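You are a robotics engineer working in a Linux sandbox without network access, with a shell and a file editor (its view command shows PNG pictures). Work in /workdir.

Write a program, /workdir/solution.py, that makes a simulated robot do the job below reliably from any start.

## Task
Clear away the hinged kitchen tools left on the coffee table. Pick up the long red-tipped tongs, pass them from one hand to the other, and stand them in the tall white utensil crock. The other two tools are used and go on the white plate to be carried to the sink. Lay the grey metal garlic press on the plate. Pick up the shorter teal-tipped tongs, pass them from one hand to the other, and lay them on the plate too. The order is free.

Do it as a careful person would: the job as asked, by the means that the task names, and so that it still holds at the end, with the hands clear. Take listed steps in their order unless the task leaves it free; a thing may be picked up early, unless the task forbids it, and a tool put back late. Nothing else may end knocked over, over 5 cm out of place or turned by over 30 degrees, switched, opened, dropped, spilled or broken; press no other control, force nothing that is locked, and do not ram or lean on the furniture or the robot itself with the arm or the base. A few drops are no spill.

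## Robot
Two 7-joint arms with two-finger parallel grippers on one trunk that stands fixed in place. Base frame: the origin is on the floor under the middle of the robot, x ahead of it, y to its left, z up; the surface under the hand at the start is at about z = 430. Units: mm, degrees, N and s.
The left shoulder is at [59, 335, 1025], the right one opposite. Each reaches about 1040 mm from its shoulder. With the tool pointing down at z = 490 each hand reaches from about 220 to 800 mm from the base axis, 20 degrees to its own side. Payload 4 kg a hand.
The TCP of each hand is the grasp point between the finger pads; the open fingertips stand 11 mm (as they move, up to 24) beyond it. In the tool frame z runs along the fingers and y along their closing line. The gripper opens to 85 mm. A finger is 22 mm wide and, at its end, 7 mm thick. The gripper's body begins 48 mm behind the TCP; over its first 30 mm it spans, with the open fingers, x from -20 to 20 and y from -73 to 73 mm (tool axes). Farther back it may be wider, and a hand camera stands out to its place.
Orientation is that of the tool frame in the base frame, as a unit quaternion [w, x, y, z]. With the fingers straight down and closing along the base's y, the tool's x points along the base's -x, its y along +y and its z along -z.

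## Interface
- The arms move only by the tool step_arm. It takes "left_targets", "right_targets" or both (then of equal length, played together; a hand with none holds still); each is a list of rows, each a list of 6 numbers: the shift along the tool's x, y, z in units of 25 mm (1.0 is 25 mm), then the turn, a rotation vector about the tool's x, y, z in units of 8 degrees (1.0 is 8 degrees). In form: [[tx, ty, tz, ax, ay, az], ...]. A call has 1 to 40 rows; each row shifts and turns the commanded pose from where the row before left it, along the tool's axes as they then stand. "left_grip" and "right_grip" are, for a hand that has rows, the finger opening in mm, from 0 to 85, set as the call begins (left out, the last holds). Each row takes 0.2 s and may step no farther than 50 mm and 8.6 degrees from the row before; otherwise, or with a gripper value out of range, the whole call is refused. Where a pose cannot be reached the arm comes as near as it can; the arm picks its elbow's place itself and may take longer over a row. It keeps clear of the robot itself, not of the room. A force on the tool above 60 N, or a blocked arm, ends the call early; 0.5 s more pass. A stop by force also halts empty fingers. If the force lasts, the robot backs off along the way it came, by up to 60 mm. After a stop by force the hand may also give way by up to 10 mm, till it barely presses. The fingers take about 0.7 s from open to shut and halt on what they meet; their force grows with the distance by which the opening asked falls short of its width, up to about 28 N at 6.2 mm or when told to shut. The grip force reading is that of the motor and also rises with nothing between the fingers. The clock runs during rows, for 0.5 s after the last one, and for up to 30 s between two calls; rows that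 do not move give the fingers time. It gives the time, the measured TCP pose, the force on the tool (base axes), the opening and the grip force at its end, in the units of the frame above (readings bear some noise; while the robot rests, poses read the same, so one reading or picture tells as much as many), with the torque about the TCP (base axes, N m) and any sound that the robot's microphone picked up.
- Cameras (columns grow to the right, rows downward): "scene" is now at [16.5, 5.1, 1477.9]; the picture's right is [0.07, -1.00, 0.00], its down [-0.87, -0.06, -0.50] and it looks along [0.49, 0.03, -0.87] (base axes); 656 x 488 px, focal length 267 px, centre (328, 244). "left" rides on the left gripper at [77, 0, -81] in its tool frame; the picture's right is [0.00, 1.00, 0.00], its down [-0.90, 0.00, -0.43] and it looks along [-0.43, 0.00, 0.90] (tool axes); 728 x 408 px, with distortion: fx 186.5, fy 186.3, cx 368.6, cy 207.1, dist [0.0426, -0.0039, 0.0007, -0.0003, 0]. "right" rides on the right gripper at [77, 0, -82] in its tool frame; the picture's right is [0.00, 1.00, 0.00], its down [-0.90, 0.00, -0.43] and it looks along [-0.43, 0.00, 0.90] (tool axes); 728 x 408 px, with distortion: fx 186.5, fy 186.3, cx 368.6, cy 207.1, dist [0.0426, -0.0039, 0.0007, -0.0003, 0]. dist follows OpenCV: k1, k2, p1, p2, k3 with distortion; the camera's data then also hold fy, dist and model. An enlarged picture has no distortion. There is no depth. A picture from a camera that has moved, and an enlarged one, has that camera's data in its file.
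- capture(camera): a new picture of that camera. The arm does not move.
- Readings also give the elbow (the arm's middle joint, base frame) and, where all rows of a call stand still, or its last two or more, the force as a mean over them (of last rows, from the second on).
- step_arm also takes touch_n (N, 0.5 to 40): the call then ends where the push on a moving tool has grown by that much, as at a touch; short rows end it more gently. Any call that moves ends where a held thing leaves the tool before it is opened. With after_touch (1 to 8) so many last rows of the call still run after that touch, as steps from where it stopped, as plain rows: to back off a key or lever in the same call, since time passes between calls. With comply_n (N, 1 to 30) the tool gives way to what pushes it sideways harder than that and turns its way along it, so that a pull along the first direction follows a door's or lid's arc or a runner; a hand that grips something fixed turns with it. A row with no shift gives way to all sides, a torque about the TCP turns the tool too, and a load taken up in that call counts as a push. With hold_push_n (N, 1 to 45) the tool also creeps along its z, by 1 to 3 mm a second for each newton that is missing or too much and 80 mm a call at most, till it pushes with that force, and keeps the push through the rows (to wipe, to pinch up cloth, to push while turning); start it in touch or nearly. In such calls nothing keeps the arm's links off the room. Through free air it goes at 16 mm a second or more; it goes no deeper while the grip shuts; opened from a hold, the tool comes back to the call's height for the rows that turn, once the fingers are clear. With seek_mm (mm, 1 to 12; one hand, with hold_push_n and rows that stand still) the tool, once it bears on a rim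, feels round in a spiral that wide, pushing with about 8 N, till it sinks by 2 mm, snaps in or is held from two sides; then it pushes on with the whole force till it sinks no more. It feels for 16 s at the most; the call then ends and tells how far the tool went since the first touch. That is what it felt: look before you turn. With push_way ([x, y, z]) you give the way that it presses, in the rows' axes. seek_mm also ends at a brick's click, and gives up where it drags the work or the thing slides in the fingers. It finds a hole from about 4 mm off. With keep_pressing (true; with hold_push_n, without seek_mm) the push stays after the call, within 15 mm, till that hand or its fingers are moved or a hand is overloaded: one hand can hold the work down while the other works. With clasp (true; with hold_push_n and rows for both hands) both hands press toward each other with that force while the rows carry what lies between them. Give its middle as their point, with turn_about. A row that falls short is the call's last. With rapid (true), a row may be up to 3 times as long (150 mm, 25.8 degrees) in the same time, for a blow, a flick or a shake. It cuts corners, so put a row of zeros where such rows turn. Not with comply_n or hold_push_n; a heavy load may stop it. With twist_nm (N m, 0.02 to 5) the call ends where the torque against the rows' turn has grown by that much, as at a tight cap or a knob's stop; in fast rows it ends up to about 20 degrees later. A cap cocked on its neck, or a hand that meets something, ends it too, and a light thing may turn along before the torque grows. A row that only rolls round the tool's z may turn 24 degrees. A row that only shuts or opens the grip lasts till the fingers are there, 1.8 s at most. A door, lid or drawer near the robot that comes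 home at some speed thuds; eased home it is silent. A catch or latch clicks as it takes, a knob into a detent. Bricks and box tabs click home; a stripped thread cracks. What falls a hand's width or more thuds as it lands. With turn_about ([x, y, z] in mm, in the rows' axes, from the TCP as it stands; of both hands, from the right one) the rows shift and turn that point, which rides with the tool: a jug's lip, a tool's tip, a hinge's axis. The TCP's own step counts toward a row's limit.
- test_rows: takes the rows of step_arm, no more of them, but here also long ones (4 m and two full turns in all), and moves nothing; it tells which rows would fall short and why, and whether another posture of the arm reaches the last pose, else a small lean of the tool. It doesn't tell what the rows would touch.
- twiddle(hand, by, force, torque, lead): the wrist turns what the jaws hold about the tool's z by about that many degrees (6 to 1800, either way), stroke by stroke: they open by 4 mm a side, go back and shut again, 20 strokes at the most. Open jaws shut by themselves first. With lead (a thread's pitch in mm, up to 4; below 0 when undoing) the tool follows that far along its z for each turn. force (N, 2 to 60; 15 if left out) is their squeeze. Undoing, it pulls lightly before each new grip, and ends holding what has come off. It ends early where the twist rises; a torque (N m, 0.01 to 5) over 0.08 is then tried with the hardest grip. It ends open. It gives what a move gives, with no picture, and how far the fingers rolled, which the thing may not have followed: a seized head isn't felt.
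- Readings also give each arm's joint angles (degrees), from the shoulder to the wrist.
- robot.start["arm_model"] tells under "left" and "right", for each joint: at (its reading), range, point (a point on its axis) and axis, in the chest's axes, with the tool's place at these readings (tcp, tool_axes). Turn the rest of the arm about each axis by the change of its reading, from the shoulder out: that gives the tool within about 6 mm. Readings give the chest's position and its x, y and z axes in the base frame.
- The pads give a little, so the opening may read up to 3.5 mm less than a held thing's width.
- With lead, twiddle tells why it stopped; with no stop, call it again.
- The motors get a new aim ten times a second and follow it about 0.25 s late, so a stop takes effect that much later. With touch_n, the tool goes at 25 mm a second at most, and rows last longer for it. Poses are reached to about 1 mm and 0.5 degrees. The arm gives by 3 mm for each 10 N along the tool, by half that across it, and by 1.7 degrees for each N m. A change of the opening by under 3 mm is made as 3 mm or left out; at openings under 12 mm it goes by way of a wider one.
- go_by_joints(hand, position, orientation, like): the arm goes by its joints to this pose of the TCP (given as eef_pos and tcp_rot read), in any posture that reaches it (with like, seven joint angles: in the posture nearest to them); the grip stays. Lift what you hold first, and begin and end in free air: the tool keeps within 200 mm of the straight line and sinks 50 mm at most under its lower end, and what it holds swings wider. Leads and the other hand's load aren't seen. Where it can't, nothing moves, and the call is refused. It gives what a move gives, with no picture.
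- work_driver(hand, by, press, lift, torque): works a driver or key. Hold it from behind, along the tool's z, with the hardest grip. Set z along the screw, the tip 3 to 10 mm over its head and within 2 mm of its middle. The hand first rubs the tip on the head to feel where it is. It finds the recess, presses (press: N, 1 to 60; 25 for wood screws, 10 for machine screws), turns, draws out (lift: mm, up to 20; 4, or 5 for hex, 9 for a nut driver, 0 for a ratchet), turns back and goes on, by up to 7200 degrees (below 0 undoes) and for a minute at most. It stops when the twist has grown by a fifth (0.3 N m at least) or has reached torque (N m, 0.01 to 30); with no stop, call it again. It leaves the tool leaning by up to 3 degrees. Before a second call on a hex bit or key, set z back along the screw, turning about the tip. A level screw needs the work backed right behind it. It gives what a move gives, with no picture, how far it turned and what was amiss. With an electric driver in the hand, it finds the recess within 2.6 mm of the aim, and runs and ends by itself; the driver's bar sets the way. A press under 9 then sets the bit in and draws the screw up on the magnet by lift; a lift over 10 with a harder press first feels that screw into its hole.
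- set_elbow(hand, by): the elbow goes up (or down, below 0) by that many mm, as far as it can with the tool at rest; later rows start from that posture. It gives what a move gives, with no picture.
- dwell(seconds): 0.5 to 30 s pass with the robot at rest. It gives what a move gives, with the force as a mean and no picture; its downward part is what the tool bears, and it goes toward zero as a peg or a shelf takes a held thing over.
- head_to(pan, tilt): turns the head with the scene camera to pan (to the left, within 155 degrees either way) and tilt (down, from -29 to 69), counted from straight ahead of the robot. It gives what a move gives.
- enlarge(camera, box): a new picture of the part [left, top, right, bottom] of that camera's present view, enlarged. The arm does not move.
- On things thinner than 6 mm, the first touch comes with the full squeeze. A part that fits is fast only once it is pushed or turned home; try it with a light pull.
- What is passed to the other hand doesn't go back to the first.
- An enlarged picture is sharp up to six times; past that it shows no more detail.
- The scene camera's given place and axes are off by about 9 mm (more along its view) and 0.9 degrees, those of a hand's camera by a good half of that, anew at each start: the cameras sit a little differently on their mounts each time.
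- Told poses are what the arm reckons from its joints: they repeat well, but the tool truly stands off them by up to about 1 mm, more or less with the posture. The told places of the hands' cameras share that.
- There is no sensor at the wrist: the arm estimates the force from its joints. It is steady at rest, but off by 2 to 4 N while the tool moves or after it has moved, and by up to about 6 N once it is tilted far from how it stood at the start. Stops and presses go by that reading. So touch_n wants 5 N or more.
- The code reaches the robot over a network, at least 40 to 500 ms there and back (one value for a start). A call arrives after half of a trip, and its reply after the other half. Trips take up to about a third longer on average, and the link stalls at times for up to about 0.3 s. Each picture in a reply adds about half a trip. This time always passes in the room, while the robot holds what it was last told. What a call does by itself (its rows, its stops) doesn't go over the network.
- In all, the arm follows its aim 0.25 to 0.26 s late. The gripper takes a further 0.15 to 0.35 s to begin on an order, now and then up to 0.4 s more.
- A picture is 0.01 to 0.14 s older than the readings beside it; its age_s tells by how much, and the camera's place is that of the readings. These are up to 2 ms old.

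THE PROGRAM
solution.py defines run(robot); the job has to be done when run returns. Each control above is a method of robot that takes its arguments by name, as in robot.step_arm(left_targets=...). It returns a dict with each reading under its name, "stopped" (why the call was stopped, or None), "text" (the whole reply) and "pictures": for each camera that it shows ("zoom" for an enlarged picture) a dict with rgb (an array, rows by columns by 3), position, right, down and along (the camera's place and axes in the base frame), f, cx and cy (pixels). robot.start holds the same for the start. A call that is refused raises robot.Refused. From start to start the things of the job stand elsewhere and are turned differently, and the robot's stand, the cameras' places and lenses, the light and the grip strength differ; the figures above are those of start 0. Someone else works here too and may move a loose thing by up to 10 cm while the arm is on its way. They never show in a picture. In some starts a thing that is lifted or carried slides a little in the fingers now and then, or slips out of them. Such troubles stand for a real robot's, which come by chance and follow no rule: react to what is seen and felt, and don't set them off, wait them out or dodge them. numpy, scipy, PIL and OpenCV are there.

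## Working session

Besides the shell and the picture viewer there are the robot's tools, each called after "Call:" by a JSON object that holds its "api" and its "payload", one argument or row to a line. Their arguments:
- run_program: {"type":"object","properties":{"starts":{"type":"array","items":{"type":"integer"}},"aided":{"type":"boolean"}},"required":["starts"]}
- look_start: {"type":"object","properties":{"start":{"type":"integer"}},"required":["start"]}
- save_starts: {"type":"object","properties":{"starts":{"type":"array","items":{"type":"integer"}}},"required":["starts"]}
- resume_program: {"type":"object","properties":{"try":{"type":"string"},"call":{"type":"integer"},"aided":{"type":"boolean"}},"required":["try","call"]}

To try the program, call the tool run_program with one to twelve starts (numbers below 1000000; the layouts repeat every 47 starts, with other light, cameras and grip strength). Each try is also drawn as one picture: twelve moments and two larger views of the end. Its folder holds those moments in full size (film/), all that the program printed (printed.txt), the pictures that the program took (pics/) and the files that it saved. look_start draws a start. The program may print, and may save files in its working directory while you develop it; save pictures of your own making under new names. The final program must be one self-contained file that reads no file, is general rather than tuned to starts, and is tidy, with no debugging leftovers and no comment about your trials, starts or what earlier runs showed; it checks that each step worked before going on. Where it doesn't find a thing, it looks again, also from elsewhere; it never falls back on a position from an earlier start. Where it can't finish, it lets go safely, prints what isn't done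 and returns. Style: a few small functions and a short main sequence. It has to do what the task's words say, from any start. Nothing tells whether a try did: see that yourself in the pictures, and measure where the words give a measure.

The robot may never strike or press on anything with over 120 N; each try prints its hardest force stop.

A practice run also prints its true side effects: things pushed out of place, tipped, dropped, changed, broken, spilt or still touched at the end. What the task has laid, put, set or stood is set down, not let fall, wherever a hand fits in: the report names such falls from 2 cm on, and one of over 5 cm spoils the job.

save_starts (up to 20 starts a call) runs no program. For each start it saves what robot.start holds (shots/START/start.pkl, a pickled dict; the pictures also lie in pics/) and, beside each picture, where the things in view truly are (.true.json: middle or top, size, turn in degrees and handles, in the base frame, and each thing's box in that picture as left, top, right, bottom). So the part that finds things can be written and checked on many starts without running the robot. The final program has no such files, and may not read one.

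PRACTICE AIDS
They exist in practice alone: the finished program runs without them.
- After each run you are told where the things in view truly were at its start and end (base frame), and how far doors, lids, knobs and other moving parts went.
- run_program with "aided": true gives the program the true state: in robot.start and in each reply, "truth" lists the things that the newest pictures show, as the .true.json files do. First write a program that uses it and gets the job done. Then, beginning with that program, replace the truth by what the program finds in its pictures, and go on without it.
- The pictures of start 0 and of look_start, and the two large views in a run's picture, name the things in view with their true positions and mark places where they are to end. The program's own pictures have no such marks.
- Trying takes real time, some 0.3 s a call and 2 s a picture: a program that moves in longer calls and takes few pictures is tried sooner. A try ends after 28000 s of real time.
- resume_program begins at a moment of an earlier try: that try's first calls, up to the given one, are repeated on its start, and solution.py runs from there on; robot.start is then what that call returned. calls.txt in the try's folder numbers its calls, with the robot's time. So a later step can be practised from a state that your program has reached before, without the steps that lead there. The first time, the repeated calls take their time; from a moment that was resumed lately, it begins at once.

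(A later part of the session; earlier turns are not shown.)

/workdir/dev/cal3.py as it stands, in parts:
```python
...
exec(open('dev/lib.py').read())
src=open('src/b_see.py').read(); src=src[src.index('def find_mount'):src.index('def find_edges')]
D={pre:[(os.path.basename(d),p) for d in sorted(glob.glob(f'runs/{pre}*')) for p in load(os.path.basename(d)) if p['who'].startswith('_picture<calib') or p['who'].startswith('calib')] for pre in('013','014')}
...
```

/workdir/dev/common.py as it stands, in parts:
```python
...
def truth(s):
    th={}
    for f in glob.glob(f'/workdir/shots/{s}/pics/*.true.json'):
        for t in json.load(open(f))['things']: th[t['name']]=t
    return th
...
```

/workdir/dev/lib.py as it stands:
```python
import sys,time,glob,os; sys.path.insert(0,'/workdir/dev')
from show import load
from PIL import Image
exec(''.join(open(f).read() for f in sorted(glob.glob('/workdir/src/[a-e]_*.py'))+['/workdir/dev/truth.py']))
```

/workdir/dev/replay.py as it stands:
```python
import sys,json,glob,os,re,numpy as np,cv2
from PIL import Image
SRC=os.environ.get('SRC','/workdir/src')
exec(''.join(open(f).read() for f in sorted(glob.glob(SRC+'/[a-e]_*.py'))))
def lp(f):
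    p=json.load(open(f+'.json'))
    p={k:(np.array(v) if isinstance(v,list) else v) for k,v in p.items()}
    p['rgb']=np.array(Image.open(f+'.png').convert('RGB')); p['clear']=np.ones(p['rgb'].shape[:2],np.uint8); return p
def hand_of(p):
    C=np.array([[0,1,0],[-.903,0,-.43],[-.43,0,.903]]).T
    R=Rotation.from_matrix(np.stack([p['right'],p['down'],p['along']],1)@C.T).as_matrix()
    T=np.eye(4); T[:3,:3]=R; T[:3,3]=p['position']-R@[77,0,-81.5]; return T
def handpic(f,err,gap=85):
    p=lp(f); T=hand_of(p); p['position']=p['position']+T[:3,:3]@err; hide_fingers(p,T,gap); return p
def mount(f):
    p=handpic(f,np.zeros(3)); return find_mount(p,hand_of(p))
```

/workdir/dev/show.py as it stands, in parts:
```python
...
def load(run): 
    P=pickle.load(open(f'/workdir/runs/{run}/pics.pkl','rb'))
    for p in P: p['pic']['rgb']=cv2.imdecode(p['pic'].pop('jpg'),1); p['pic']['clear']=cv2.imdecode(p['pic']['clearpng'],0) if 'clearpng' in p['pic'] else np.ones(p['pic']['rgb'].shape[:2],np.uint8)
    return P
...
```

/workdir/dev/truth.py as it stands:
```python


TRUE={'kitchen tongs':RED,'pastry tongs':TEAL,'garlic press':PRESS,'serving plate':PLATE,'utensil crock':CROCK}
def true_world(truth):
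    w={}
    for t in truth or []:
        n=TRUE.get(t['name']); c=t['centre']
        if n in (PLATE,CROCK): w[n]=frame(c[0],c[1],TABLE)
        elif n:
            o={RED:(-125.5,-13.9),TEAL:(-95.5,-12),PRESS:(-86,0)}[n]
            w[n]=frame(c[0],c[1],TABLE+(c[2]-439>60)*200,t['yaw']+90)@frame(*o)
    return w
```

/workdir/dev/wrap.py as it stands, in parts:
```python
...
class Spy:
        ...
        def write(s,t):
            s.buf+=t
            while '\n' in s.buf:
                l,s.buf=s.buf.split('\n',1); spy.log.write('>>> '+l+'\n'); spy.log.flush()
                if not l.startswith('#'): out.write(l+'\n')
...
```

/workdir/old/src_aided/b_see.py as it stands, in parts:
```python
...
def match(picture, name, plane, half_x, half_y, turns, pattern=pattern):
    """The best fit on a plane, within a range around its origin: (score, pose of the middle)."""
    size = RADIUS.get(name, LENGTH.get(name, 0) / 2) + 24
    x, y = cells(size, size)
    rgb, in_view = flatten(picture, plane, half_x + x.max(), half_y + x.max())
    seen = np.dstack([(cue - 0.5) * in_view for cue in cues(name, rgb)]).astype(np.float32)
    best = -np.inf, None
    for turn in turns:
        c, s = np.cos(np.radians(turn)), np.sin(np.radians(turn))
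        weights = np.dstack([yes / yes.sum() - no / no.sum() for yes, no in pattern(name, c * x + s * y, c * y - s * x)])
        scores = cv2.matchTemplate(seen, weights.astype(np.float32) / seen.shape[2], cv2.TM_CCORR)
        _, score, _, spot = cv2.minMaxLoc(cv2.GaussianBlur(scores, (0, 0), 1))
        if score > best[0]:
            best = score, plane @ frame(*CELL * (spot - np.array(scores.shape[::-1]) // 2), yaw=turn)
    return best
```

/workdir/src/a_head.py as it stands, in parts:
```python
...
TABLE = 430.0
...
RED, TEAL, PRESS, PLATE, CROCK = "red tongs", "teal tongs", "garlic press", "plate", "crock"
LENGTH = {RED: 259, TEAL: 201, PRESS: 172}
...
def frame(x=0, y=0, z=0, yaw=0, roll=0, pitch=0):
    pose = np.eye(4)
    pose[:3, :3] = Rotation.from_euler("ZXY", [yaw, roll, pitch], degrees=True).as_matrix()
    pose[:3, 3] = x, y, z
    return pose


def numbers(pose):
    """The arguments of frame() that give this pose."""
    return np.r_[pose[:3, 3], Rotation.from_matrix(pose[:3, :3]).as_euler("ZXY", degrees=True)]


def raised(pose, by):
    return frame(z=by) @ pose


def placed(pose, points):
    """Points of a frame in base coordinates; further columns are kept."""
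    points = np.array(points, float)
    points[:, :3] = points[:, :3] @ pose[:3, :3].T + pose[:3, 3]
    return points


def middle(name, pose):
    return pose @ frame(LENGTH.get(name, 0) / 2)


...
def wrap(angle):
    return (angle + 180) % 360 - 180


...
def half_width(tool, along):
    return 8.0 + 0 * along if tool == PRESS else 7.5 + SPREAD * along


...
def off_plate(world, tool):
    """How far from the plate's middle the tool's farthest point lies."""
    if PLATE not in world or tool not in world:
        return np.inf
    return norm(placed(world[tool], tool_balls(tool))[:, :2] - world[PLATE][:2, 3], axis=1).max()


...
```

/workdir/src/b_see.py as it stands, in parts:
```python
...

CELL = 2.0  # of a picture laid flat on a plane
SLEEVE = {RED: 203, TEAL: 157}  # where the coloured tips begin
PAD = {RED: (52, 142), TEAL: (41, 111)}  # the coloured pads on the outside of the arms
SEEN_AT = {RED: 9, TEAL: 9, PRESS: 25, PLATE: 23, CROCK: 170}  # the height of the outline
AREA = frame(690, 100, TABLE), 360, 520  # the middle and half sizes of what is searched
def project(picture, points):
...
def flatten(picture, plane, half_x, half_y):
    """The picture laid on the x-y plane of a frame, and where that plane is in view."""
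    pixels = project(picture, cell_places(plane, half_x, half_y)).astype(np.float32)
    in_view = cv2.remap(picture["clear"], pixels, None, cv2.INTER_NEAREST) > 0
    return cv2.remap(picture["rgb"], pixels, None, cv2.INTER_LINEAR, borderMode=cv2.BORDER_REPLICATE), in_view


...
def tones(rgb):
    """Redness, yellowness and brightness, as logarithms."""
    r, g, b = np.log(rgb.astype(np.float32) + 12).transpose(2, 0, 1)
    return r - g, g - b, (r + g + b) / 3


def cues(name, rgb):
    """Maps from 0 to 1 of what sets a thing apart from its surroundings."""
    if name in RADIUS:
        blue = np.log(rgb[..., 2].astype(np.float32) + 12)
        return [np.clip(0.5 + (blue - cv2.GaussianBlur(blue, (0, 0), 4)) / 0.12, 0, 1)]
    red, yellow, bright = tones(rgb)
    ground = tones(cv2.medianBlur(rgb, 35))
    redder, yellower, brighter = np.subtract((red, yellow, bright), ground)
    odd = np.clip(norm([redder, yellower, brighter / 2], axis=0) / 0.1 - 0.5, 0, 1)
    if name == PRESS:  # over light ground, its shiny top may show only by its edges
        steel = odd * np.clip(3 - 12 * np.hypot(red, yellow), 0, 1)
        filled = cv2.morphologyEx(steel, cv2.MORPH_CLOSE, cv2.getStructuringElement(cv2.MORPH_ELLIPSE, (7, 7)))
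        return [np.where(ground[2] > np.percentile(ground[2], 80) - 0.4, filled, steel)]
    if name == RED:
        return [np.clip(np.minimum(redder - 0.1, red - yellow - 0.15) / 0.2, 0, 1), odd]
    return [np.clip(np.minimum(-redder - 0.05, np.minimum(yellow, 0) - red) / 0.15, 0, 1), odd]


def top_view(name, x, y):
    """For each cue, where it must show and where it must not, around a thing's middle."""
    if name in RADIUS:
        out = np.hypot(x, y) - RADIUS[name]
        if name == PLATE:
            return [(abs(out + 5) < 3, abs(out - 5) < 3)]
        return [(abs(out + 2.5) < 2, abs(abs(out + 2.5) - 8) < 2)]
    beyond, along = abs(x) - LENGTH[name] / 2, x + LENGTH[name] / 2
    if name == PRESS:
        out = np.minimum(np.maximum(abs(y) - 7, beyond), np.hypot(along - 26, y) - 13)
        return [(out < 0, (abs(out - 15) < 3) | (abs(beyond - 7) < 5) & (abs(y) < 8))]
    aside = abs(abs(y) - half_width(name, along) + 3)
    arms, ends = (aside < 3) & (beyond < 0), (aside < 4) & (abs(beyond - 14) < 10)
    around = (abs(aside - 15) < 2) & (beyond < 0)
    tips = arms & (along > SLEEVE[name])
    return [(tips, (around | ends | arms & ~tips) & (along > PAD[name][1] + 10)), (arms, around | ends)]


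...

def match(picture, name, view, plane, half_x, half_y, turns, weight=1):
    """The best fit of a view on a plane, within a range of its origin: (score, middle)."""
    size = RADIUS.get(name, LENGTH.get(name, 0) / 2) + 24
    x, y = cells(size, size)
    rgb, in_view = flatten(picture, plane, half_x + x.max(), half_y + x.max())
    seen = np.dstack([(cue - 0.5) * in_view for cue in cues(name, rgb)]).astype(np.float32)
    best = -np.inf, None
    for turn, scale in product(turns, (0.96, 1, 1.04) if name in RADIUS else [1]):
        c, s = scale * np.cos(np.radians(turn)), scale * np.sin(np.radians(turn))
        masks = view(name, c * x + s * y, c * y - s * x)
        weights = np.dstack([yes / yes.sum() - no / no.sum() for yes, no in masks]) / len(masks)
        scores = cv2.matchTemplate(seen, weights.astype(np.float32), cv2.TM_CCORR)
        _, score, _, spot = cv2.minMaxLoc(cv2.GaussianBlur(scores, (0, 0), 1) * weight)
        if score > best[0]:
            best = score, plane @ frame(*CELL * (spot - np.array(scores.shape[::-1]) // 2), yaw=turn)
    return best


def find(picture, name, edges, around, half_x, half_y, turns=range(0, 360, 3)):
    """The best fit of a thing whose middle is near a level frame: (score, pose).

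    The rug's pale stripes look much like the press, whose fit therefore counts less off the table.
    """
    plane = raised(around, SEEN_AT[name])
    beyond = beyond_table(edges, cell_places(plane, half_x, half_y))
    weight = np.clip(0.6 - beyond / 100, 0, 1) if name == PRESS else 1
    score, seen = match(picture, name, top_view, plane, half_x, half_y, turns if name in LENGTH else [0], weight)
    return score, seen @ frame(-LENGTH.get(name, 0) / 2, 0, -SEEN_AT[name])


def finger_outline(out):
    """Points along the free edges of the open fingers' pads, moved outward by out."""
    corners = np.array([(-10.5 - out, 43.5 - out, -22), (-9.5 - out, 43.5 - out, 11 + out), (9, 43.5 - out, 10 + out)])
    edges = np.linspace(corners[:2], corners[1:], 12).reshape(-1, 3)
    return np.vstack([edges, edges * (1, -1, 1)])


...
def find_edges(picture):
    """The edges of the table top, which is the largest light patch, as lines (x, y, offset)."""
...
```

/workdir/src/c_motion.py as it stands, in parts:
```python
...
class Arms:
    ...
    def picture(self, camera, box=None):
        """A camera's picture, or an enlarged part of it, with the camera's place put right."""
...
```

View /workdir/dev/m.png

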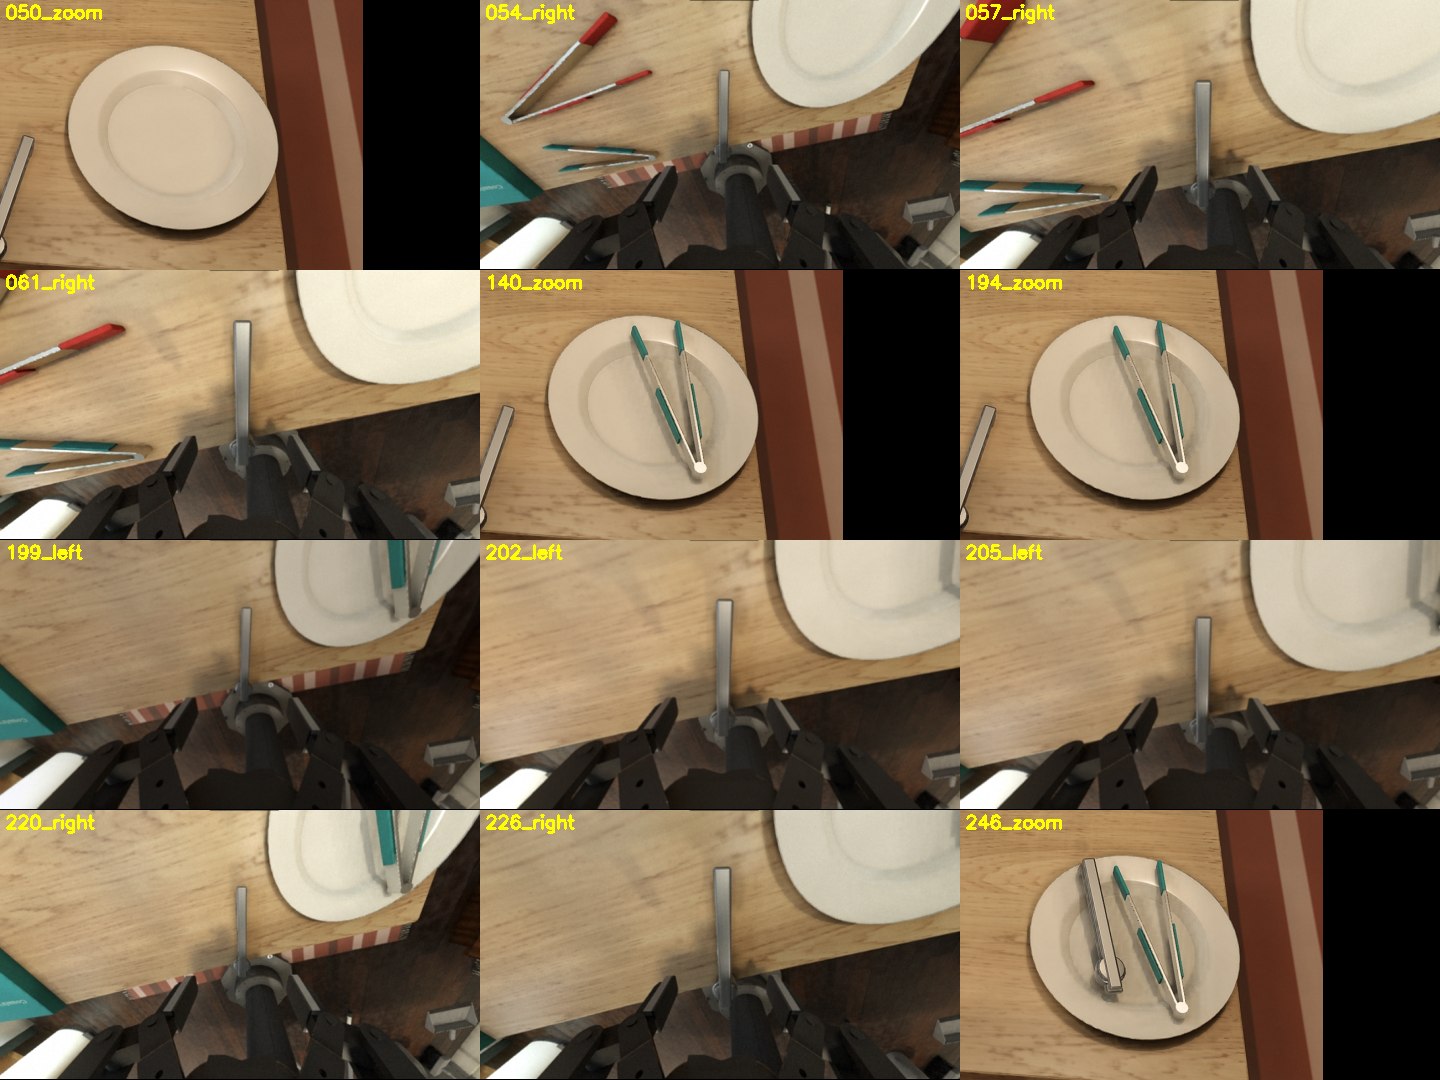

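```bash
cd /workdir && cp solution.py old/solution_021.py && cp -r src old/src_021; cat dev/show.py dev/stockeval.py | head -60; for r in runs/018_*; do echo "== $r"; grep -E ">>> (# DROP|[a-z]|Not|All)" $r/log.txt | cut -c1-100 | tr '\n' ';'; echo; done; ls runs/*/pics.pkl | wc -l
```

```text
import sys,pickle,cv2,numpy as np
sys.path.insert(0,'/workdir/dev')
from PIL import Image
def load(run): 
    P=pickle.load(open(f'/workdir/runs/{run}/pics.pkl','rb'))
    for p in P: p['pic']['rgb']=cv2.imdecode(p['pic'].pop('jpg'),1); p['pic']['clear']=cv2.imdecode(p['pic']['clearpng'],0) if 'clearpng' in p['pic'] else np.ones(p['pic']['rgb'].shape[:2],np.uint8)
    return P
if __name__=='__main__':
    P=load(sys.argv[1])
    for i,p in enumerate(P): print(i,p['n'],p['who'],p['cam'],p['kind'],p['pic']['rgb'].shape,round(p['pic']['f']))
exec(open('/workdir/dev/lib.py').read())
import pickle
from multiprocessing import Pool
cv2.setNumThreads(1)
def one(run):
    P=load(run); W={}; out=[]; prev={}
    for i,p in enumerate(P):
        if p['truth']: W.update(true_world(p['truth']))
        M={m[0]:m for m in p.get('match',[])}
        if PRESS not in M or PRESS not in W: continue
        m=M[PRESS]; kind='again' if 'take_stock' not in p['who'] else 'close' if m[3]<100 else 'table'
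        r=[]
        if kind=='table': ed=find_edges(p['pic'])
        for mask in (0,1):
            if mask:
                for t in (RED,TEAL):
                    if t in M and M[t][-1][0]>(0.46 if kind=='table' else .35): hide_tongs(p['pic'],t,M[t][-1][1]@frame(-LENGTH[t]/2,0,-9))
            if mask and kind=='again': r.append(r[0]); continue
            sc,T=match(p['pic'],PRESS,top_view,*m[2:-2],np.clip(0.6-beyond_table(ed,cell_places(*m[2:5]))/100,0,1))
            r.append((sc,T))
        row=[]
        for sc,T in [m[-1]]+r:
            n=numbers(inv(middle(PRESS,W[PRESS]))@T); row.append((sc,abs(n[0]),abs(n[1]),abs(wrap(n[3]))))
        out.append((kind,bool(off_plate(W,PRESS)<170),bool(off_plate(W,TEAL)<170),f'{run}:{i}',row))
    return out
if __name__=='__main__':
    runs=[os.path.basename(d) for d in sorted(glob.glob('runs/01[456]*'))]
    R=sum(Pool(2).map(one,runs),[]); pickle.dump(R,open('dev/se.pkl','wb'))
    for k in sorted({r[:3] for r in R}):
        print(k)
        for j,nm in enumerate(('old','closed','masked')):
            a=np.array([r[4][j] for r in R if r[:3]==k]); a=a[a[:,0].argsort()]; hit=(a[:,1]<60)&(a[:,2]<25)
            print('   ',nm,len(a),'hit',hit.sum(),a[hit,0][:3].round(2),'med %.2f'%(np.median(a[hit,0]) if hit.any() else 0),'false',a[~hit,0][::-1][:3].round(2),'along>20',(a[hit,1]>20).sum(),'rev',(a[hit,3]>20).sum(),'rms',np.sqrt((a[hit,1:3]**2).mean(0)).round(1) if hit.any() else '')
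== runs/018_start13
>>> # DROP garlic press 115.0;>>> test drop;>>> # DROP teal tongs 40.0;>>> test drop;>>> the right arm fell short;>>> All three tools are cleared away.;
== runs/018_start19
>>> # DROP garlic press 150.0;>>> test drop;>>> # DROP teal tongs 40.0;>>> test drop;>>> no way to grip the teal tongs;>>> the teal tongs is not where it was;>>> the grip on the teal tongs failed;>>> the teal tongs is not where it was;>>> the teal tongs is not where it was;>>> the teal tongs is not where it was;>>> the grip on the teal tongs failed;>>> no way to grip the teal tongs;>>> Not done: teal tongs;
== runs/018_start2
>>> # DROP garlic press 80.0;>>> test drop;>>> the grip on the garlic press failed;>>> # DROP teal tongs 40.0;>>> test drop;>>> All three tools are cleared away.;
== runs/018_start22
>>> # DROP garlic press 0.0;>>> test drop;>>> # DROP teal tongs 40.0;>>> test drop;>>> All three tools are cleared away.;
== runs/018_start27
>>> # DROP garlic press 0.0;>>> test drop;>>> # DROP teal tongs 150.0;>>> test drop;>>> All three tools are cleared away.;
== runs/018_start3
>>> # DROP garlic press 150.0;>>> test drop;>>> # DROP teal tongs 80.0;>>> test drop;>>> All three tools are cleared away.;
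== runs/018_start6
>>> # DROP garlic press 115.0;>>> test drop;>>> # DROP teal tongs 115.0;>>> test drop;>>> All three tools are cleared away.;
== runs/018_start7
>>> # DROP garlic press 80.0;>>> test drop;>>> # DROP teal tongs 80.0;>>> test drop;>>> the grip on the teal tongs failed;>>> the teal tongs is not where it was;>>> All three tools are cleared away.;
90
```

```bash
cd /workdir && nproc && python3 - <<'E'
import re
p='src/b_see.py'; s=open(p).read()
s=s.replace('''    if name == PRESS:  # over light ground, its shiny top may show only by its edges
        steel = odd * np.clip(3 - 12 * np.hypot(red, yellow), 0, 1)
        filled = cv2.morphologyEx(steel, cv2.MORPH_CLOSE, cv2.getStructuringElement(cv2.MORPH_ELLIPSE, (7, 7)))
        return [np.where(ground[2] > np.percentile(ground[2], 80) - 0.4, filled, steel)]
''','''    if name == PRESS:  # its shiny top may show only by its edges; grey things on the floor count less
        steel = odd * np.clip(3 - 12 * np.hypot(red, yellow), 0, 1)
        filled = cv2.morphologyEx(steel, cv2.MORPH_CLOSE, cv2.getStructuringElement(cv2.MORPH_ELLIPSE, (7, 7)))
        return [np.where(table_top(ground[2]), filled, 0.3 * steel)]
''')
s=s.replace('''def cues(name, rgb):''','''def table_top(brightness):
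    """Where a blurred picture shows the table: within the outline of its largest light patch."""
    light = np.uint8(brightness > np.percentile(brightness, 80) - 0.4)
    outlines, _ = cv2.findContours(light, cv2.RETR_EXTERNAL, cv2.CHAIN_APPROX_SIMPLE)
    return cv2.fillConvexPoly(light * 0, cv2.convexHull(max(outlines, key=cv2.contourArea)), 1) > 0


def cues(name, rgb):''')
s=s.replace("def match(picture, name, view, plane, half_x, half_y, turns, weight=1):","def match(picture, name, view, plane, half_x, half_y, turns):")
s=s.replace("cv2.GaussianBlur(scores, (0, 0), 1) * weight)","cv2.GaussianBlur(scores, (0, 0), 1))")
a=s.index('def find(picture'); b=s.index('def finger_outline')
s=s[:a]+'''def find(picture, name, around, half_x, half_y, turns=range(0, 360, 3)):
    """The best fit of a thing whose middle is near a level frame: (score, pose)."""
    plane = raised(around, SEEN_AT[name])
    score, seen = match(picture, name, top_view, plane, half_x, half_y, turns if name in LENGTH else [0])
    return score, seen @ frame(-LENGTH.get(name, 0) / 2, 0, -SEEN_AT[name])


def without_tongs(picture, world):
    """The picture with the tongs painted over, since their steel arms look much like the press."""
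    mask = np.zeros_like(picture["clear"])
    for tool, side in product(SLEEVE.keys() & world.keys(), (1, -1)):
        box = [(x, side * (half_width(tool, x) + y), z) for x, y, z in product((0, LENGTH[tool]), (-11, 4), (0, 18))]
        cv2.fillConvexPoly(mask, cv2.convexHull(np.int32(project(picture, placed(world[tool], box)))), 1)
    return {**picture, "rgb": cv2.inpaint(picture["rgb"], mask, 3, cv2.INPAINT_TELEA)}


'''+s[b:]
open(p,'w').write(s)
E
cat > dev/ev2.py <<'E'
import sys,glob,os,pickle; sys.path.insert(0,'/workdir/dev')
from show import load
from multiprocessing import Pool
def mod(src):
    g={}; exec(''.join(open(f).read() for f in sorted(glob.glob(src+'/[a-e]_*.py'))+['/workdir/dev/truth.py']),g); return g
O=mod('/workdir/old/src_021'); N=mod('/workdir/src'); globals().update({k:v for k,v in N.items() if not k.startswith('__')})
cv2.setNumThreads(1)
def one(run):
    P=load(run); W={}; out=[]; ed=None
    for i,p in enumerate(P):
        if p['truth']: W.update(true_world(p['truth']))
        M={m[0]:m for m in p.get('match',[])}
        if PRESS not in M or PRESS not in W: continue
        m=M[PRESS]
        if 'take_stock' in p['who']:
            if m[3]>100: ed=find_edges(p['pic'])
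            continue
        plane=raised(m[2],-25)
        r=[O['find'](p['pic'],PRESS,ed,plane,*m[3:6]),N['find'](p['pic'],PRESS,plane,*m[3:6])]
        row=[]
        for sc,T in r:
            n=numbers(inv(middle(PRESS,W[PRESS]))@middle(PRESS,T)); row.append((sc,abs(n[0]),abs(n[1]),abs(wrap(n[3]))))
        out.append((bool(off_plate(W,PRESS)<200),f'{run}:{i}',row))
    return out
if __name__=='__main__':
    runs=[d.split('/')[-2] for d in sorted(glob.glob('/workdir/runs/01[2-8]*/pics.pkl'))]
    R=sum(Pool(2).map(one,runs),[]); pickle.dump(R,open('/workdir/dev/se.pkl','wb'))
    for k in (False,True):
        for j,nm in enumerate(('old','new')):
            a=np.array([r[2][j] for r in R if r[0]==k]); a=a[a[:,0].argsort()]
            print(k,nm,len(a),a[:4,0].round(2),'med %.2f'%np.median(a[:,0]),'along',np.sort(a[:,1])[::-1][:8].round(),'lat',np.sort(a[:,2])[::-1][:6].round(),'rms',np.sqrt((a[:,1:3]**2).mean(0)).round(1))
    for r in R:
        if max(r[2][0][1],r[2][1][1])>12: print(r[0],r[1],np.round(r[2],2).tolist())
E
time python3 dev/ev2.py
```

```text
2
False old 204 [0.25 0.26 0.63 0.64] med 0.90 along [117.  36.  14.  14.  12.  12.  12.  11.] lat [269. 260.  14.   7.   5.   5.] rms [ 9.5 26.3]
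False new 204 [0.2  0.44 0.59 0.59] med 0.89 along [123.  37.  28.  16.  12.  12.  12.  12.] lat [293. 220.  14.   7.   6.   5.] rms [10.1 25.8]
True old 15 [0.61 0.63 0.63 0.64] med 0.72 along [21. 11. 10. 10.  4.  4.  2.  1.] lat [3. 3. 3. 2. 2. 2.] rms [7.4 1.9]
True new 15 [0.61 0.63 0.63 0.64] med 0.72 along [21. 11. 10. 10.  4.  4.  2.  1.] lat [3. 3. 3. 2. 2. 2.] rms [7.4 1.9]
False 012_start5:12 [[0.7, 0.5, 13.92, 1.0], [0.63, 36.55, 13.64, 1.0]]
False 013_start11:12 [[0.25, 116.67, 269.29, 74.0], [0.2, 122.65, 292.62, 78.0]]
False 013_start11:13 [[0.26, 35.96, 259.93, 34.0], [0.44, 27.67, 220.29, 34.0]]
False 013_start18:11 [[0.71, 14.19, 1.95, 0.0], [0.76, 10.19, 1.95, 0.0]]
False 014_start29:7 [[0.69, 1.8, 2.56, 1.0], [0.66, 15.92, 1.79, 1.0]]
False 016_start46:7 [[0.64, 12.06, 1.1, 0.0], [0.61, 11.94, 1.1, 0.0]]
False 017_start52:7 [[0.74, 14.26, 0.94, 2.0], [0.74, 4.26, 1.28, 2.0]]
True 018_start22:12 [[0.63, 20.95, 3.13, 1.0], [0.63, 20.95, 3.13, 1.0]]
real	0m30.444s
user	0m53.969s
sys	0m3.600s
```

```bash
cd /workdir && cat > dev/t.py <<'E'
exec(open('/workdir/dev/ev2.py').read().split('def one')[0])
def get(tag):
    run,i=tag.split(':'); P=load(run); W={}
    for p in P[:int(i)+1]:
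        if p['truth']: W.update(true_world(p['truth']))
    return P[int(i)]['pic'],middle(PRESS,W[PRESS])
tiles=[]
for tag in sys.argv[1:]:
    p,true=get(tag)
    sc,pose=find(p,PRESS,true,140,140,range(-44,45,2))
    rgb,v=flatten(p,raised(true,25),250,250); c=cues(PRESS,rgb)[0]*v
    top=table_top(tones(cv2.medianBlur(rgb,35))[2])
    a=rgb[...,::-1].copy(); cv2.drawContours(a,cv2.findContours(np.uint8(top),0,1)[0],-1,(0,255,0),1)
    im=np.vstack([a,np.dstack([np.uint8(c*255)]*3)])
    e=placed(inv(true)@pose,[(0,0,0),(172,0,0)])[:,:2]/2+[125,125+251]
    cv2.line(im,tuple(np.int32(e[0])),tuple(np.int32(e[1])),(0,0,255),1); cv2.putText(im,tag,(2,265),0,.4,(0,255,255),1)
    tiles.append(im)
cv2.imwrite('/workdir/dev/m.png',cv2.resize(np.hstack(tiles),None,fx=1.25,fy=1.25))
E
python3 dev/t.py 012_start5:12 014_start29:7 013_start18:11 016_start46:7 018_start22:12
```

```text
(no output)
```

View /workdir/dev/m.png

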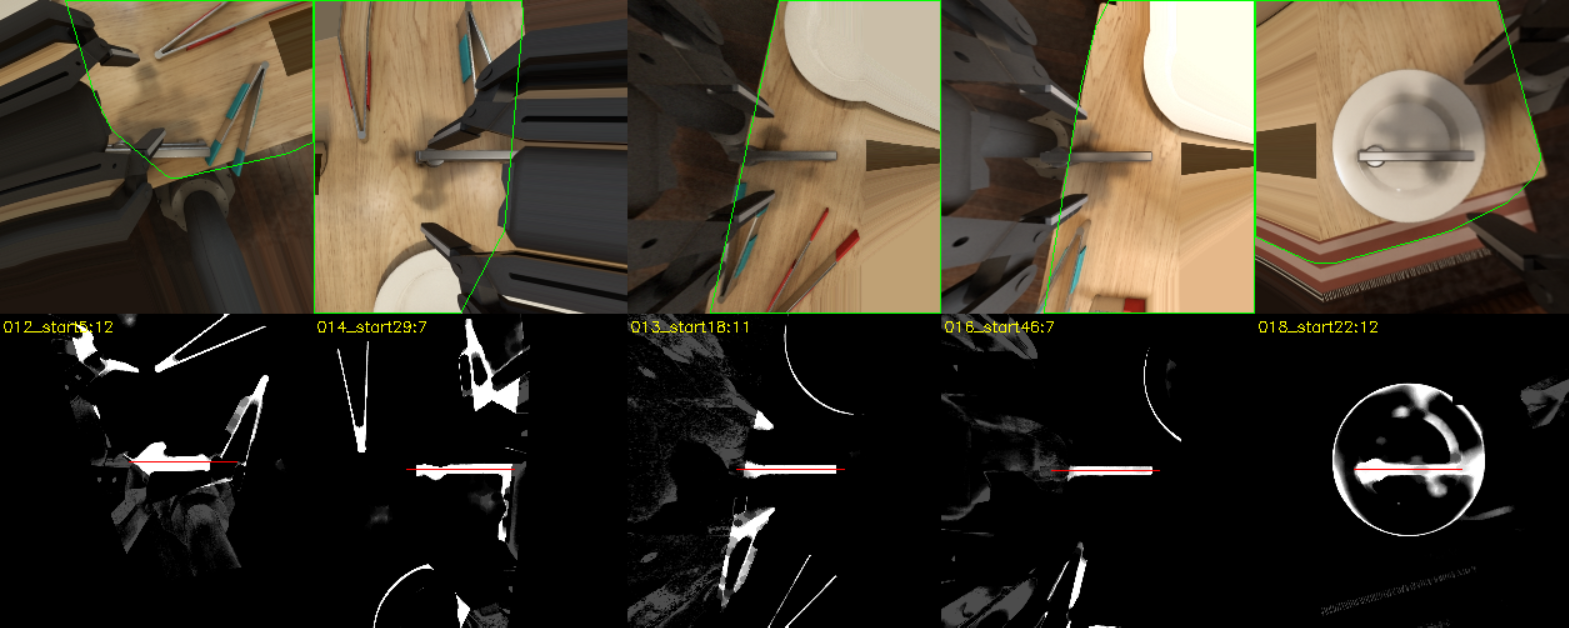

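```bash
cd /workdir && python3 - <<'E'
p='src/b_see.py'; s=open(p).read()
s=s.replace("return [np.where(table_top(ground[2]), filled, 0.3 * steel)]","return [np.where(table_top(ground[2]), filled, 0.5)]")
s=s.replace('''        return [(out < 0, (abs(out - 15) < 3) | (abs(beyond - 7) < 5) & (abs(y) < 8))]''','''        ends = (abs(beyond) < 14) & (abs(y) < 7)
        return [((out < 0) * (1 + EW * ends), (abs(out - 15) < 3) + 2 * EW * ends * (beyond > 2))]''')
s=s.replace("CELL = 2.0","EW = 1\nCELL = 2.0")
open(p,'w').write(s)
E
cat > dev/ev2.py <<'E'
import sys,glob,os,pickle; sys.path.insert(0,'/workdir/dev')
from show import load
from multiprocessing import Pool
def mod(src):
    g={}; exec(''.join(open(f).read() for f in sorted(glob.glob(src+'/[a-e]_*.py'))+['/workdir/dev/truth.py']),g); return g
O=mod('/workdir/old/src_021'); N=mod('/workdir/src'); globals().update({k:v for k,v in N.items() if not k.startswith('__')})
cv2.setNumThreads(1)
EWS=(0.5,1,2,3)
def fits(pic,ed,plane,args,true):
    r=[O['find'](pic,PRESS,ed,plane,*args)]
    for N['EW'] in EWS: r.append(N['find'](pic,PRESS,plane,*args))
    row=[]
    for sc,T in r:
        n=numbers(inv(true)@middle(PRESS,T)); row.append((sc,abs(n[0]),abs(n[1]),abs(wrap(n[3]))))
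    return row
def one(run):
    P=load(run); W={}; out=[]; ed=None
    for i,p in enumerate(P):
        if p['truth']: W.update(true_world(p['truth']))
        M={m[0]:m for m in p.get('match',[])}
        if PRESS not in M or PRESS not in W: continue
        m=M[PRESS]
        if 'take_stock' in p['who']:
            if m[3]>100: ed=find_edges(p['pic'])
            continue
        if run=='013_start11' and i in(12,13): continue
        out.append((int(off_plate(W,PRESS)<200),f'{run}:{i}',fits(p['pic'],ed,raised(m[2],-25),m[3:6],middle(PRESS,W[PRESS]))))
    return out
if __name__=='__main__':
    runs=[d.split('/')[-2] for d in sorted(glob.glob('/workdir/runs/01[2-8]*/pics.pkl'))]
    R=sum(Pool(2).map(one,runs),[])
    Z={}; exec(open('/workdir/dev/replay.py').read(),Z)
    for run,fs,true in (('021_start318','029 032 036 039 050 053 056 060'.split(),frame(542,-11,TABLE,-16)),('021_start306','054 057 061 064 075 078 081 085 220 223 226'.split(),None)):
        d=f'/workdir/runs/{run}/pics/'; err=Z['mount'](d+'018_right')[1]; ed=find_edges(Z['lp'](d+'023_zoom'))
        if true is None:
            N['EW']=2; true=middle(PRESS,N['find'](Z['handpic'](d+'054_right',err),PRESS,frame(500,0,TABLE),140,140)[1]); print(numbers(true))
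        for f in fs: R.append((2,run+':'+f,fits(Z['handpic'](d+f+'_right',err),ed,true,(140,140,range(-44,45,2)),true)))
    for k in (0,1,2):
        for j,nm in enumerate(('old',*EWS)):
            a=np.array([r[2][j] for r in R if r[0]==k]); a=a[a[:,0].argsort()]
            print(k,nm,len(a),a[:4,0].round(2),'med %.2f'%np.median(a[:,0]),'along',np.sort(a[:,1])[::-1][:8].round(),'lat',np.sort(a[:,2])[::-1][:4].round(),'rms',np.sqrt((a[:,1:3]**2).mean(0)).round(1))
E
time python3 dev/ev2.py
```

```text
[496. -30. 430. -15.   0.   0.]
0 old 202 [0.63 0.64 0.65 0.66] med 0.90 along [14. 14. 12. 12. 12. 11. 11. 11.] lat [14.  7.  5.  5.] rms [4.1 2.3]
0 0.5 202 [0.52 0.53 0.54 0.56] med 0.89 along [12. 12. 11. 11. 11. 11. 10. 10.] lat [14.  7.  5.  5.] rms [3.8 2.4]
0 1 202 [0.51 0.52 0.53 0.55] med 0.88 along [12. 12. 11. 11. 11. 10. 10. 10.] lat [13.  7.  5.  5.] rms [3.7 2.4]
0 2 202 [0.47 0.5  0.51 0.52] med 0.87 along [14. 12. 11. 11. 11. 10. 10. 10.] lat [13.  7.  7.  6.] rms [3.8 2.4]
0 3 202 [0.44 0.49 0.49 0.5 ] med 0.87 along [14. 12. 12. 11. 11. 11. 10. 10.] lat [13.  7.  6.  6.] rms [3.8 2.3]
1 old 15 [0.61 0.63 0.63 0.64] med 0.72 along [21. 11. 10. 10.  4.  4.  2.  1.] lat [3. 3. 3. 2.] rms [7.4 1.9]
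1 0.5 15 [0.6  0.63 0.64 0.64] med 0.72 along [21. 11. 10.  8.  5.  4.  4.  2.] lat [3. 3. 3. 2.] rms [7.3 1.9]
1 1 15 [0.58 0.62 0.62 0.63] med 0.72 along [21. 14. 11. 10.  6.  5.  4.  2.] lat [3. 3. 3. 2.] rms [8.  1.9]
1 2 15 [0.54 0.6  0.6  0.61] med 0.70 along [21. 16. 13. 12.  6.  4.  3.  1.] lat [3. 3. 2. 2.] rms [8.5 1.8]
1 3 15 [0.52 0.58 0.59 0.6 ] med 0.69 along [21. 16. 15. 13. 12.  8.  4.  1.] lat [7. 3. 2. 2.] rms [9.4 2.4]
2 old 19 [0.62 0.63 0.66 0.7 ] med 0.74 along [36. 36. 36. 36. 32. 32. 30. 14.] lat [2. 2. 2. 2.] rms [21.9  0.9]
2 0.5 19 [0.55 0.57 0.57 0.58] med 0.69 along [4. 2. 2. 2. 2. 2. 2. 2.] lat [2. 2. 2. 2.] rms [1.8 1. ]
2 1 19 [0.54 0.56 0.56 0.57] med 0.67 along [4. 2. 2. 2. 2. 2. 2. 2.] lat [2. 2. 2. 2.] rms [1.7 1. ]
2 2 19 [0.53 0.54 0.54 0.55] med 0.62 along [4. 2. 2. 2. 2. 0. 0. 0.] lat [2. 2. 2. 2.] rms [1.3 1. ]
2 3 19 [0.52 0.53 0.53 0.54] med 0.59 along [4. 2. 2. 2. 2. 2. 2. 2.] lat [2. 2. 2. 2.] rms [1.7 0.9]
real	0m44.660s
user	1m19.800s
sys	0m2.636s
```

```bash
cd /workdir && python3 - <<'E'
p='src/b_see.py'; s=open(p).read()
s=s.replace('''        ends = (abs(beyond) < 14) & (abs(y) < 7)
        return [((out < 0) * (1 + EW * ends), (abs(out - 15) < 3) + 2 * EW * ends * (beyond > 2))]''','''        return [(out < 0, (abs(out - 15) < 3) + EW * ((abs(beyond - 7) < 5) & (abs(y) < 8)))]''')
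open(p,'w').write(s)
E
sed -i 's/^EWS=.*/EWS=(1,2,3)/' dev/ev2.py; python3 dev/ev2.py
```

```text
[498. -30. 430. -15.   0.   0.]
0 old 202 [0.63 0.64 0.65 0.66] med 0.90 along [14. 14. 12. 12. 12. 11. 11. 11.] lat [14.  7.  5.  5.] rms [4.1 2.3]
0 1 202 [0.53 0.54 0.56 0.57] med 0.89 along [12. 12. 11. 11. 11. 11. 10. 10.] lat [14.  7.  5.  5.] rms [3.9 2.3]
0 2 202 [0.52 0.53 0.55 0.57] med 0.89 along [12. 12. 11. 11. 11. 11. 10. 10.] lat [14.  7.  5.  5.] rms [3.9 2.4]
0 3 202 [0.51 0.53 0.54 0.56] med 0.88 along [16. 12. 12. 11. 11. 11. 11. 10.] lat [14.  7.  5.  5.] rms [4.1 2.3]
1 old 15 [0.61 0.63 0.63 0.64] med 0.72 along [21. 11. 10. 10.  4.  4.  2.  1.] lat [3. 3. 3. 2.] rms [7.4 1.9]
1 1 15 [0.61 0.63 0.63 0.64] med 0.72 along [21. 11. 10. 10.  4.  4.  2.  1.] lat [3. 3. 3. 2.] rms [7.4 1.9]
1 2 15 [0.6  0.61 0.62 0.62] med 0.72 along [21. 14. 13. 12.  8.  4.  3.  3.] lat [3. 3. 3. 2.] rms [8.5 1.8]
1 3 15 [0.59 0.6  0.6  0.61] med 0.72 along [21. 14. 13. 12.  8.  4.  3.  3.] lat [5. 3. 3. 2.] rms [8.4 2.1]
2 old 19 [0.62 0.63 0.66 0.71] med 0.74 along [36. 36. 36. 36. 34. 32. 14. 14.] lat [2. 2. 2. 0.] rms [21.1  0.8]
2 1 19 [0.56 0.57 0.58 0.59] med 0.71 along [8. 6. 4. 4. 4. 2. 2. 2.] lat [2. 2. 2. 2.] rms [3.1 1. ]
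2 2 19 [0.56 0.57 0.57 0.58] med 0.69 along [8. 6. 2. 2. 2. 2. 2. 2.] lat [2. 2. 2. 2.] rms [2.7 1. ]
2 3 19 [0.55 0.57 0.57 0.58] med 0.68 along [8. 6. 2. 2. 2. 2. 2. 2.] lat [2. 2. 2. 2.] rms [2.7 1. ]
```

```bash
cd /workdir && python3 - <<'E'
p='src/b_see.py'; s=open(p).read()
s=s.replace('''(abs(out - 15) < 3) + EW * ((abs(beyond - 7) < 5) & (abs(y) < 8)))]''','''(abs(out - 15) < 3) | (abs(beyond - 7) < 5) & (abs(y) < 8))]''').replace("EW = 1\n","")
open(p,'w').write(s)
E
cat > dev/ev3.py <<'E'
exec(open('/workdir/dev/ev2.py').read().split('EWS=')[0])
def nopress(pic,pose):
    mask=np.zeros_like(pic['clear'])
    cv2.fillConvexPoly(mask,cv2.convexHull(np.int32(project(pic,placed(pose,list(product((-12,184),(-22,22),(0,33))))))),1)
    return {**pic,'rgb':cv2.inpaint(pic['rgb'],mask,3,cv2.INPAINT_TELEA)}
def one(run):
    P=load(run); W={}; out=[]; n=0
    for i,p in enumerate(P):
        if p['truth']: W.update(true_world(p['truth']))
        M={m[0]:m for m in p.get('match',[])}
        if PRESS not in M or PRESS not in W or 'take_stock' not in p['who']: continue
        pose=lambda t:M[t][-1][1]@frame(-LENGTH.get(t,0)/2,0,-SEEN_AT[t])
        if M[PRESS][3]>100:
            table=p['pic']; w={t:pose(t) for t in (RED,TEAL) if M[t][-1][0]>0.46}; tt=M[TEAL][-1][0]; oldt=M[PRESS][-1][0]; continue
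        close=p['pic']; plate=raised(M[PRESS][2],-25)
        if M[TEAL][-1][0]>max(.35,tt-.25): w[TEAL]=pose(TEAL)
        state=(int(off_plate(W,PRESS)<200),int(off_plate(W,TEAL)<200),int(RED in w))
        if state in [o[0] for o in out] and not run.startswith('018'): continue
        t2,c2=without_tongs(table,w),without_tongs(close,w)
        st,pt=find(t2,PRESS,*AREA); sc,pc=find(c2,PRESS,plate,66,66)
        e=lambda T:norm((middle(PRESS,T)-middle(PRESS,W[PRESS]))[:2,3])
        best=pc if state[0] else pt
        ft=find(nopress(t2,best),PRESS,*AREA)[0]; fc=find(nopress(c2,best),PRESS,plate,66,66)[0]
        fc0=find(nopress(close,best),PRESS,plate,66,66)[0]
        out.append((state,f'{run}:{i}',(oldt,st,e(pt),M[PRESS][-1][0],sc,e(pc),ft,fc,fc0)))
    return out
if __name__=='__main__':
    runs=[d.split('/')[-2] for d in sorted(glob.glob('/workdir/runs/01[4-8]*/pics.pkl'))]
    R=sum(Pool(2).map(one,runs),[]); pickle.dump(R,open('/workdir/dev/se.pkl','wb'))
    for k in sorted({r[0] for r in R}):
        a=np.array([r[2] for r in R if r[0]==k]); print('press/teal on plate, red on table',k,len(a))
        for j,nm in enumerate('old_table new_table err old_close new_close err false_table false_close false_close_unpainted'.split()):
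            c=np.sort(a[:,j]); print('   %-22s'%nm,c[:3].round(2),'med %.2f'%np.median(c),c[-3:].round(2))
E
time python3 dev/ev3.py
```

```text
press/teal on plate, red on table (0, 0, 1) 58
   old_table              [0.79 0.79 0.81] med 0.91 [0.97 0.97 0.98]
   new_table              [0.8  0.81 0.82] med 0.91 [0.97 0.98 0.98]
   err                    [2.   2.83 3.61] med 14.44 [30.41 35.38 43.46]
   old_close              [0.03 0.03 0.03] med 0.06 [0.28 0.29 0.39]
   new_close              [0.02 0.02 0.03] med 0.05 [0.27 0.3  0.39]
   err                    [108.85 152.05 181.18] med 272.17 [428.71 545.95 561.21]
   false_table            [0.22 0.22 0.3 ] med 0.45 [0.61 0.65 0.73]
   false_close            [0.02 0.02 0.03] med 0.05 [0.27 0.3  0.39]
   false_close_unpainted  [0.02 0.02 0.03] med 0.05 [0.27 0.3  0.39]
press/teal on plate, red on table (0, 1, 0) 1
   old_table              [0.95] med 0.95 [0.95]
   new_table              [0.95] med 0.95 [0.95]
   err                    [1.41] med 1.41 [1.41]
   old_close              [0.35] med 0.35 [0.35]
   new_close              [0.28] med 0.28 [0.28]
   err                    [173.3] med 173.30 [173.3]
   false_table            [0.37] med 0.37 [0.37]
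   false_close            [0.28] med 0.28 [0.28]
   false_close_unpainted  [0.47] med 0.47 [0.47]
press/teal on plate, red on table (0, 1, 1) 1
   old_table              [0.95] med 0.95 [0.95]
   new_table              [0.96] med 0.96 [0.96]
   err                    [4.24] med 4.24 [4.24]
   old_close              [0.35] med 0.35 [0.35]
   new_close              [0.28] med 0.28 [0.28]
   err                    [174.04] med 174.04 [174.04]
   false_table            [0.44] med 0.44 [0.44]
   false_close            [0.28] med 0.28 [0.28]
   false_close_unpainted  [0.47] med 0.47 [0.47]
press/teal on plate, red on table (1, 0, 1) 67
   old_table              [0.34 0.43 0.51] med 0.75 [0.9  0.91 0.93]
   new_table              [0.51 0.56 0.57] med 0.80 [0.91 0.93 0.93]
   err                    [1. 2. 2.] med 8.25 [21.59 23.77 24.41]
   old_close              [0.23 0.24 0.35] med 0.77 [0.9  0.91 0.92]
   new_close              [0.23 0.24 0.58] med 0.83 [0.91 0.92 0.93]
   err                    [4.24 7.21 7.62] med 15.62 [34.54 40.46 47.01]
   false_table            [0.25 0.26 0.27] med 0.44 [0.6  0.62 0.79]
   false_close            [0.03 0.03 0.03] med 0.11 [0.33 0.38 0.39]
   false_close_unpainted  [0.03 0.03 0.03] med 0.11 [0.33 0.38 0.39]
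press/teal on plate, red on table (1, 1, 0) 64
   old_table              [0.45 0.48 0.49] med 0.62 [0.77 0.79 0.83]
   new_table              [0.46 0.47 0.49] med 0.70 [0.84 0.84 0.86]
   err                    [1.   2.24 2.83] med 10.79 [572.26 620.32 812.29]
   old_close              [0.34 0.41 0.41] med 0.61 [0.75 0.75 0.76]
   new_close              [0.46 0.49 0.56] med 0.68 [0.83 0.83 0.85]
   err                    [6.08 6.32 8.25] med 16.49 [40.25 48.08 48.09]
   false_table            [0.26 0.31 0.33] med 0.49 [0.62 0.62 0.73]
   false_close            [0.18 0.19 0.19] med 0.35 [0.59 0.63 0.78]
   false_close_unpainted  [0.31 0.39 0.39] med 0.52 [0.63 0.63 0.65]
press/teal on plate, red on table (1, 1, 1) 63
   old_table              [0.48 0.48 0.48] med 0.62 [0.81 0.82 0.84]
   new_table              [0.45 0.46 0.47] med 0.72 [0.83 0.84 0.87]
   err                    [1.   2.   2.83] med 10.77 [621.97 730.64 815.41]
   old_close              [0.34 0.41 0.41] med 0.62 [0.76 0.8  0.82]
   new_close              [0.48 0.48 0.58] med 0.70 [0.82 0.83 0.84]
   err                    [4.47 6.71 8.25] med 17.20 [41.62 46.17 50.25]
   false_table            [0.25 0.28 0.3 ] med 0.47 [0.61 0.63 0.73]
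   false_close            [0.13 0.16 0.21] med 0.34 [0.58 0.58 0.58]
   false_close_unpainted  [0.26 0.29 0.35] med 0.52 [0.64 0.64 0.65]
real	2m55.456s
user	5m7.659s
sys	0m6.130s
```

```bash
cd /workdir && cat > dev/t.py <<'E'
exec(open('/workdir/dev/ev3.py').read().split('def one')[0])
R=pickle.load(open('/workdir/dev/se.pkl','rb'))
on=[r for r in R if r[0][0]]
print('wrong table fit',[(r[1],np.round(r[2][1],2),np.round(r[2][4],2)) for r in on if r[2][2]>60])
print('close-table',[(r[1],round(r[2][4]-r[2][1],2)) for r in sorted(on,key=lambda r:r[2][4]-r[2][1])[:10]])
tags=[];seen=set()
for r in sorted(R,key=lambda r:-r[2][6]):
    if r[1].split(':')[0] not in seen: seen.add(r[1].split(':')[0]); tags.append(r[1])
tiles=[]
for tag in tags[:6]:
    run,i=tag.split(':'); P=load(run); i=int(i)
    pc=P[i]; pt=[p for p in P[:i] if 'match' in p][-1]
    w={}
    for p in (pt,pc):
        for m in p['match']:
            if m[0] in SLEEVE and m[-1][0]>.46: w[m[0]]=m[-1][1]@frame(-LENGTH[m[0]]/2,0,-9)
    W={}
    for p in P[:i+1]:
        if p['truth']: W.update(true_world(p['truth']))
    t=without_tongs(pt['pic'],w); near=find(t,PRESS,middle(PRESS,W[PRESS]),40,40)[1]
    t=nopress(t,near); sc,pose=find(t,PRESS,*AREA)
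    rgb,v=flatten(t,raised(AREA[0],25),470,630); top=table_top(tones(cv2.medianBlur(rgb,35))[2])
    a=rgb[...,::-1].copy(); cv2.drawContours(a,cv2.findContours(np.uint8(top),0,1)[0],-1,(0,255,0),1)
    e=placed(inv(AREA[0])@pose,[(0,0,0),(172,0,0)])[:,:2]/2+[235,315]
    cv2.line(a,tuple(np.int32(e[0])),tuple(np.int32(e[1])),(255,0,255),1); a=np.ascontiguousarray(np.rot90(a)[:,::-1]); cv2.putText(a,f'{tag} {sc:.2f}',(2,15),0,.5,(0,255,255),1)
    tiles.append(a)
cv2.imwrite('/workdir/dev/m.png',cv2.resize(np.vstack([np.hstack(tiles[:3]),np.hstack(tiles[3:])]),None,fx=.8,fy=.8,interpolation=cv2.INTER_AREA))
E
python3 dev/t.py
```

```text
wrong table fit [('015_start31:20', np.float64(0.73), np.float64(0.77)), ('015_start31:41', np.float64(0.73), np.float64(0.78)), ('015_start34:20', np.float64(0.47), np.float64(0.59)), ('015_start41:20', np.float64(0.49), np.float64(0.58)), ('015_start41:35', np.float64(0.49), np.float64(0.56)), ('016_start44:20', np.float64(0.46), np.float64(0.48)), ('016_start44:29', np.float64(0.46), np.float64(0.46)), ('016_start50:20', np.float64(0.47), np.float64(0.59)), ('016_start50:29', np.float64(0.49), np.float64(0.59))]
close-table [('018_start2:11', -0.35), ('018_start2:17', -0.33), ('017_start52:30', -0.21), ('018_start6:11', -0.16), ('018_start19:93', -0.11), ('018_start19:86', -0.11), ('017_start52:21', -0.11), ('014_start28:31', -0.1), ('018_start3:32', -0.1), ('018_start7:11', -0.1)]
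```

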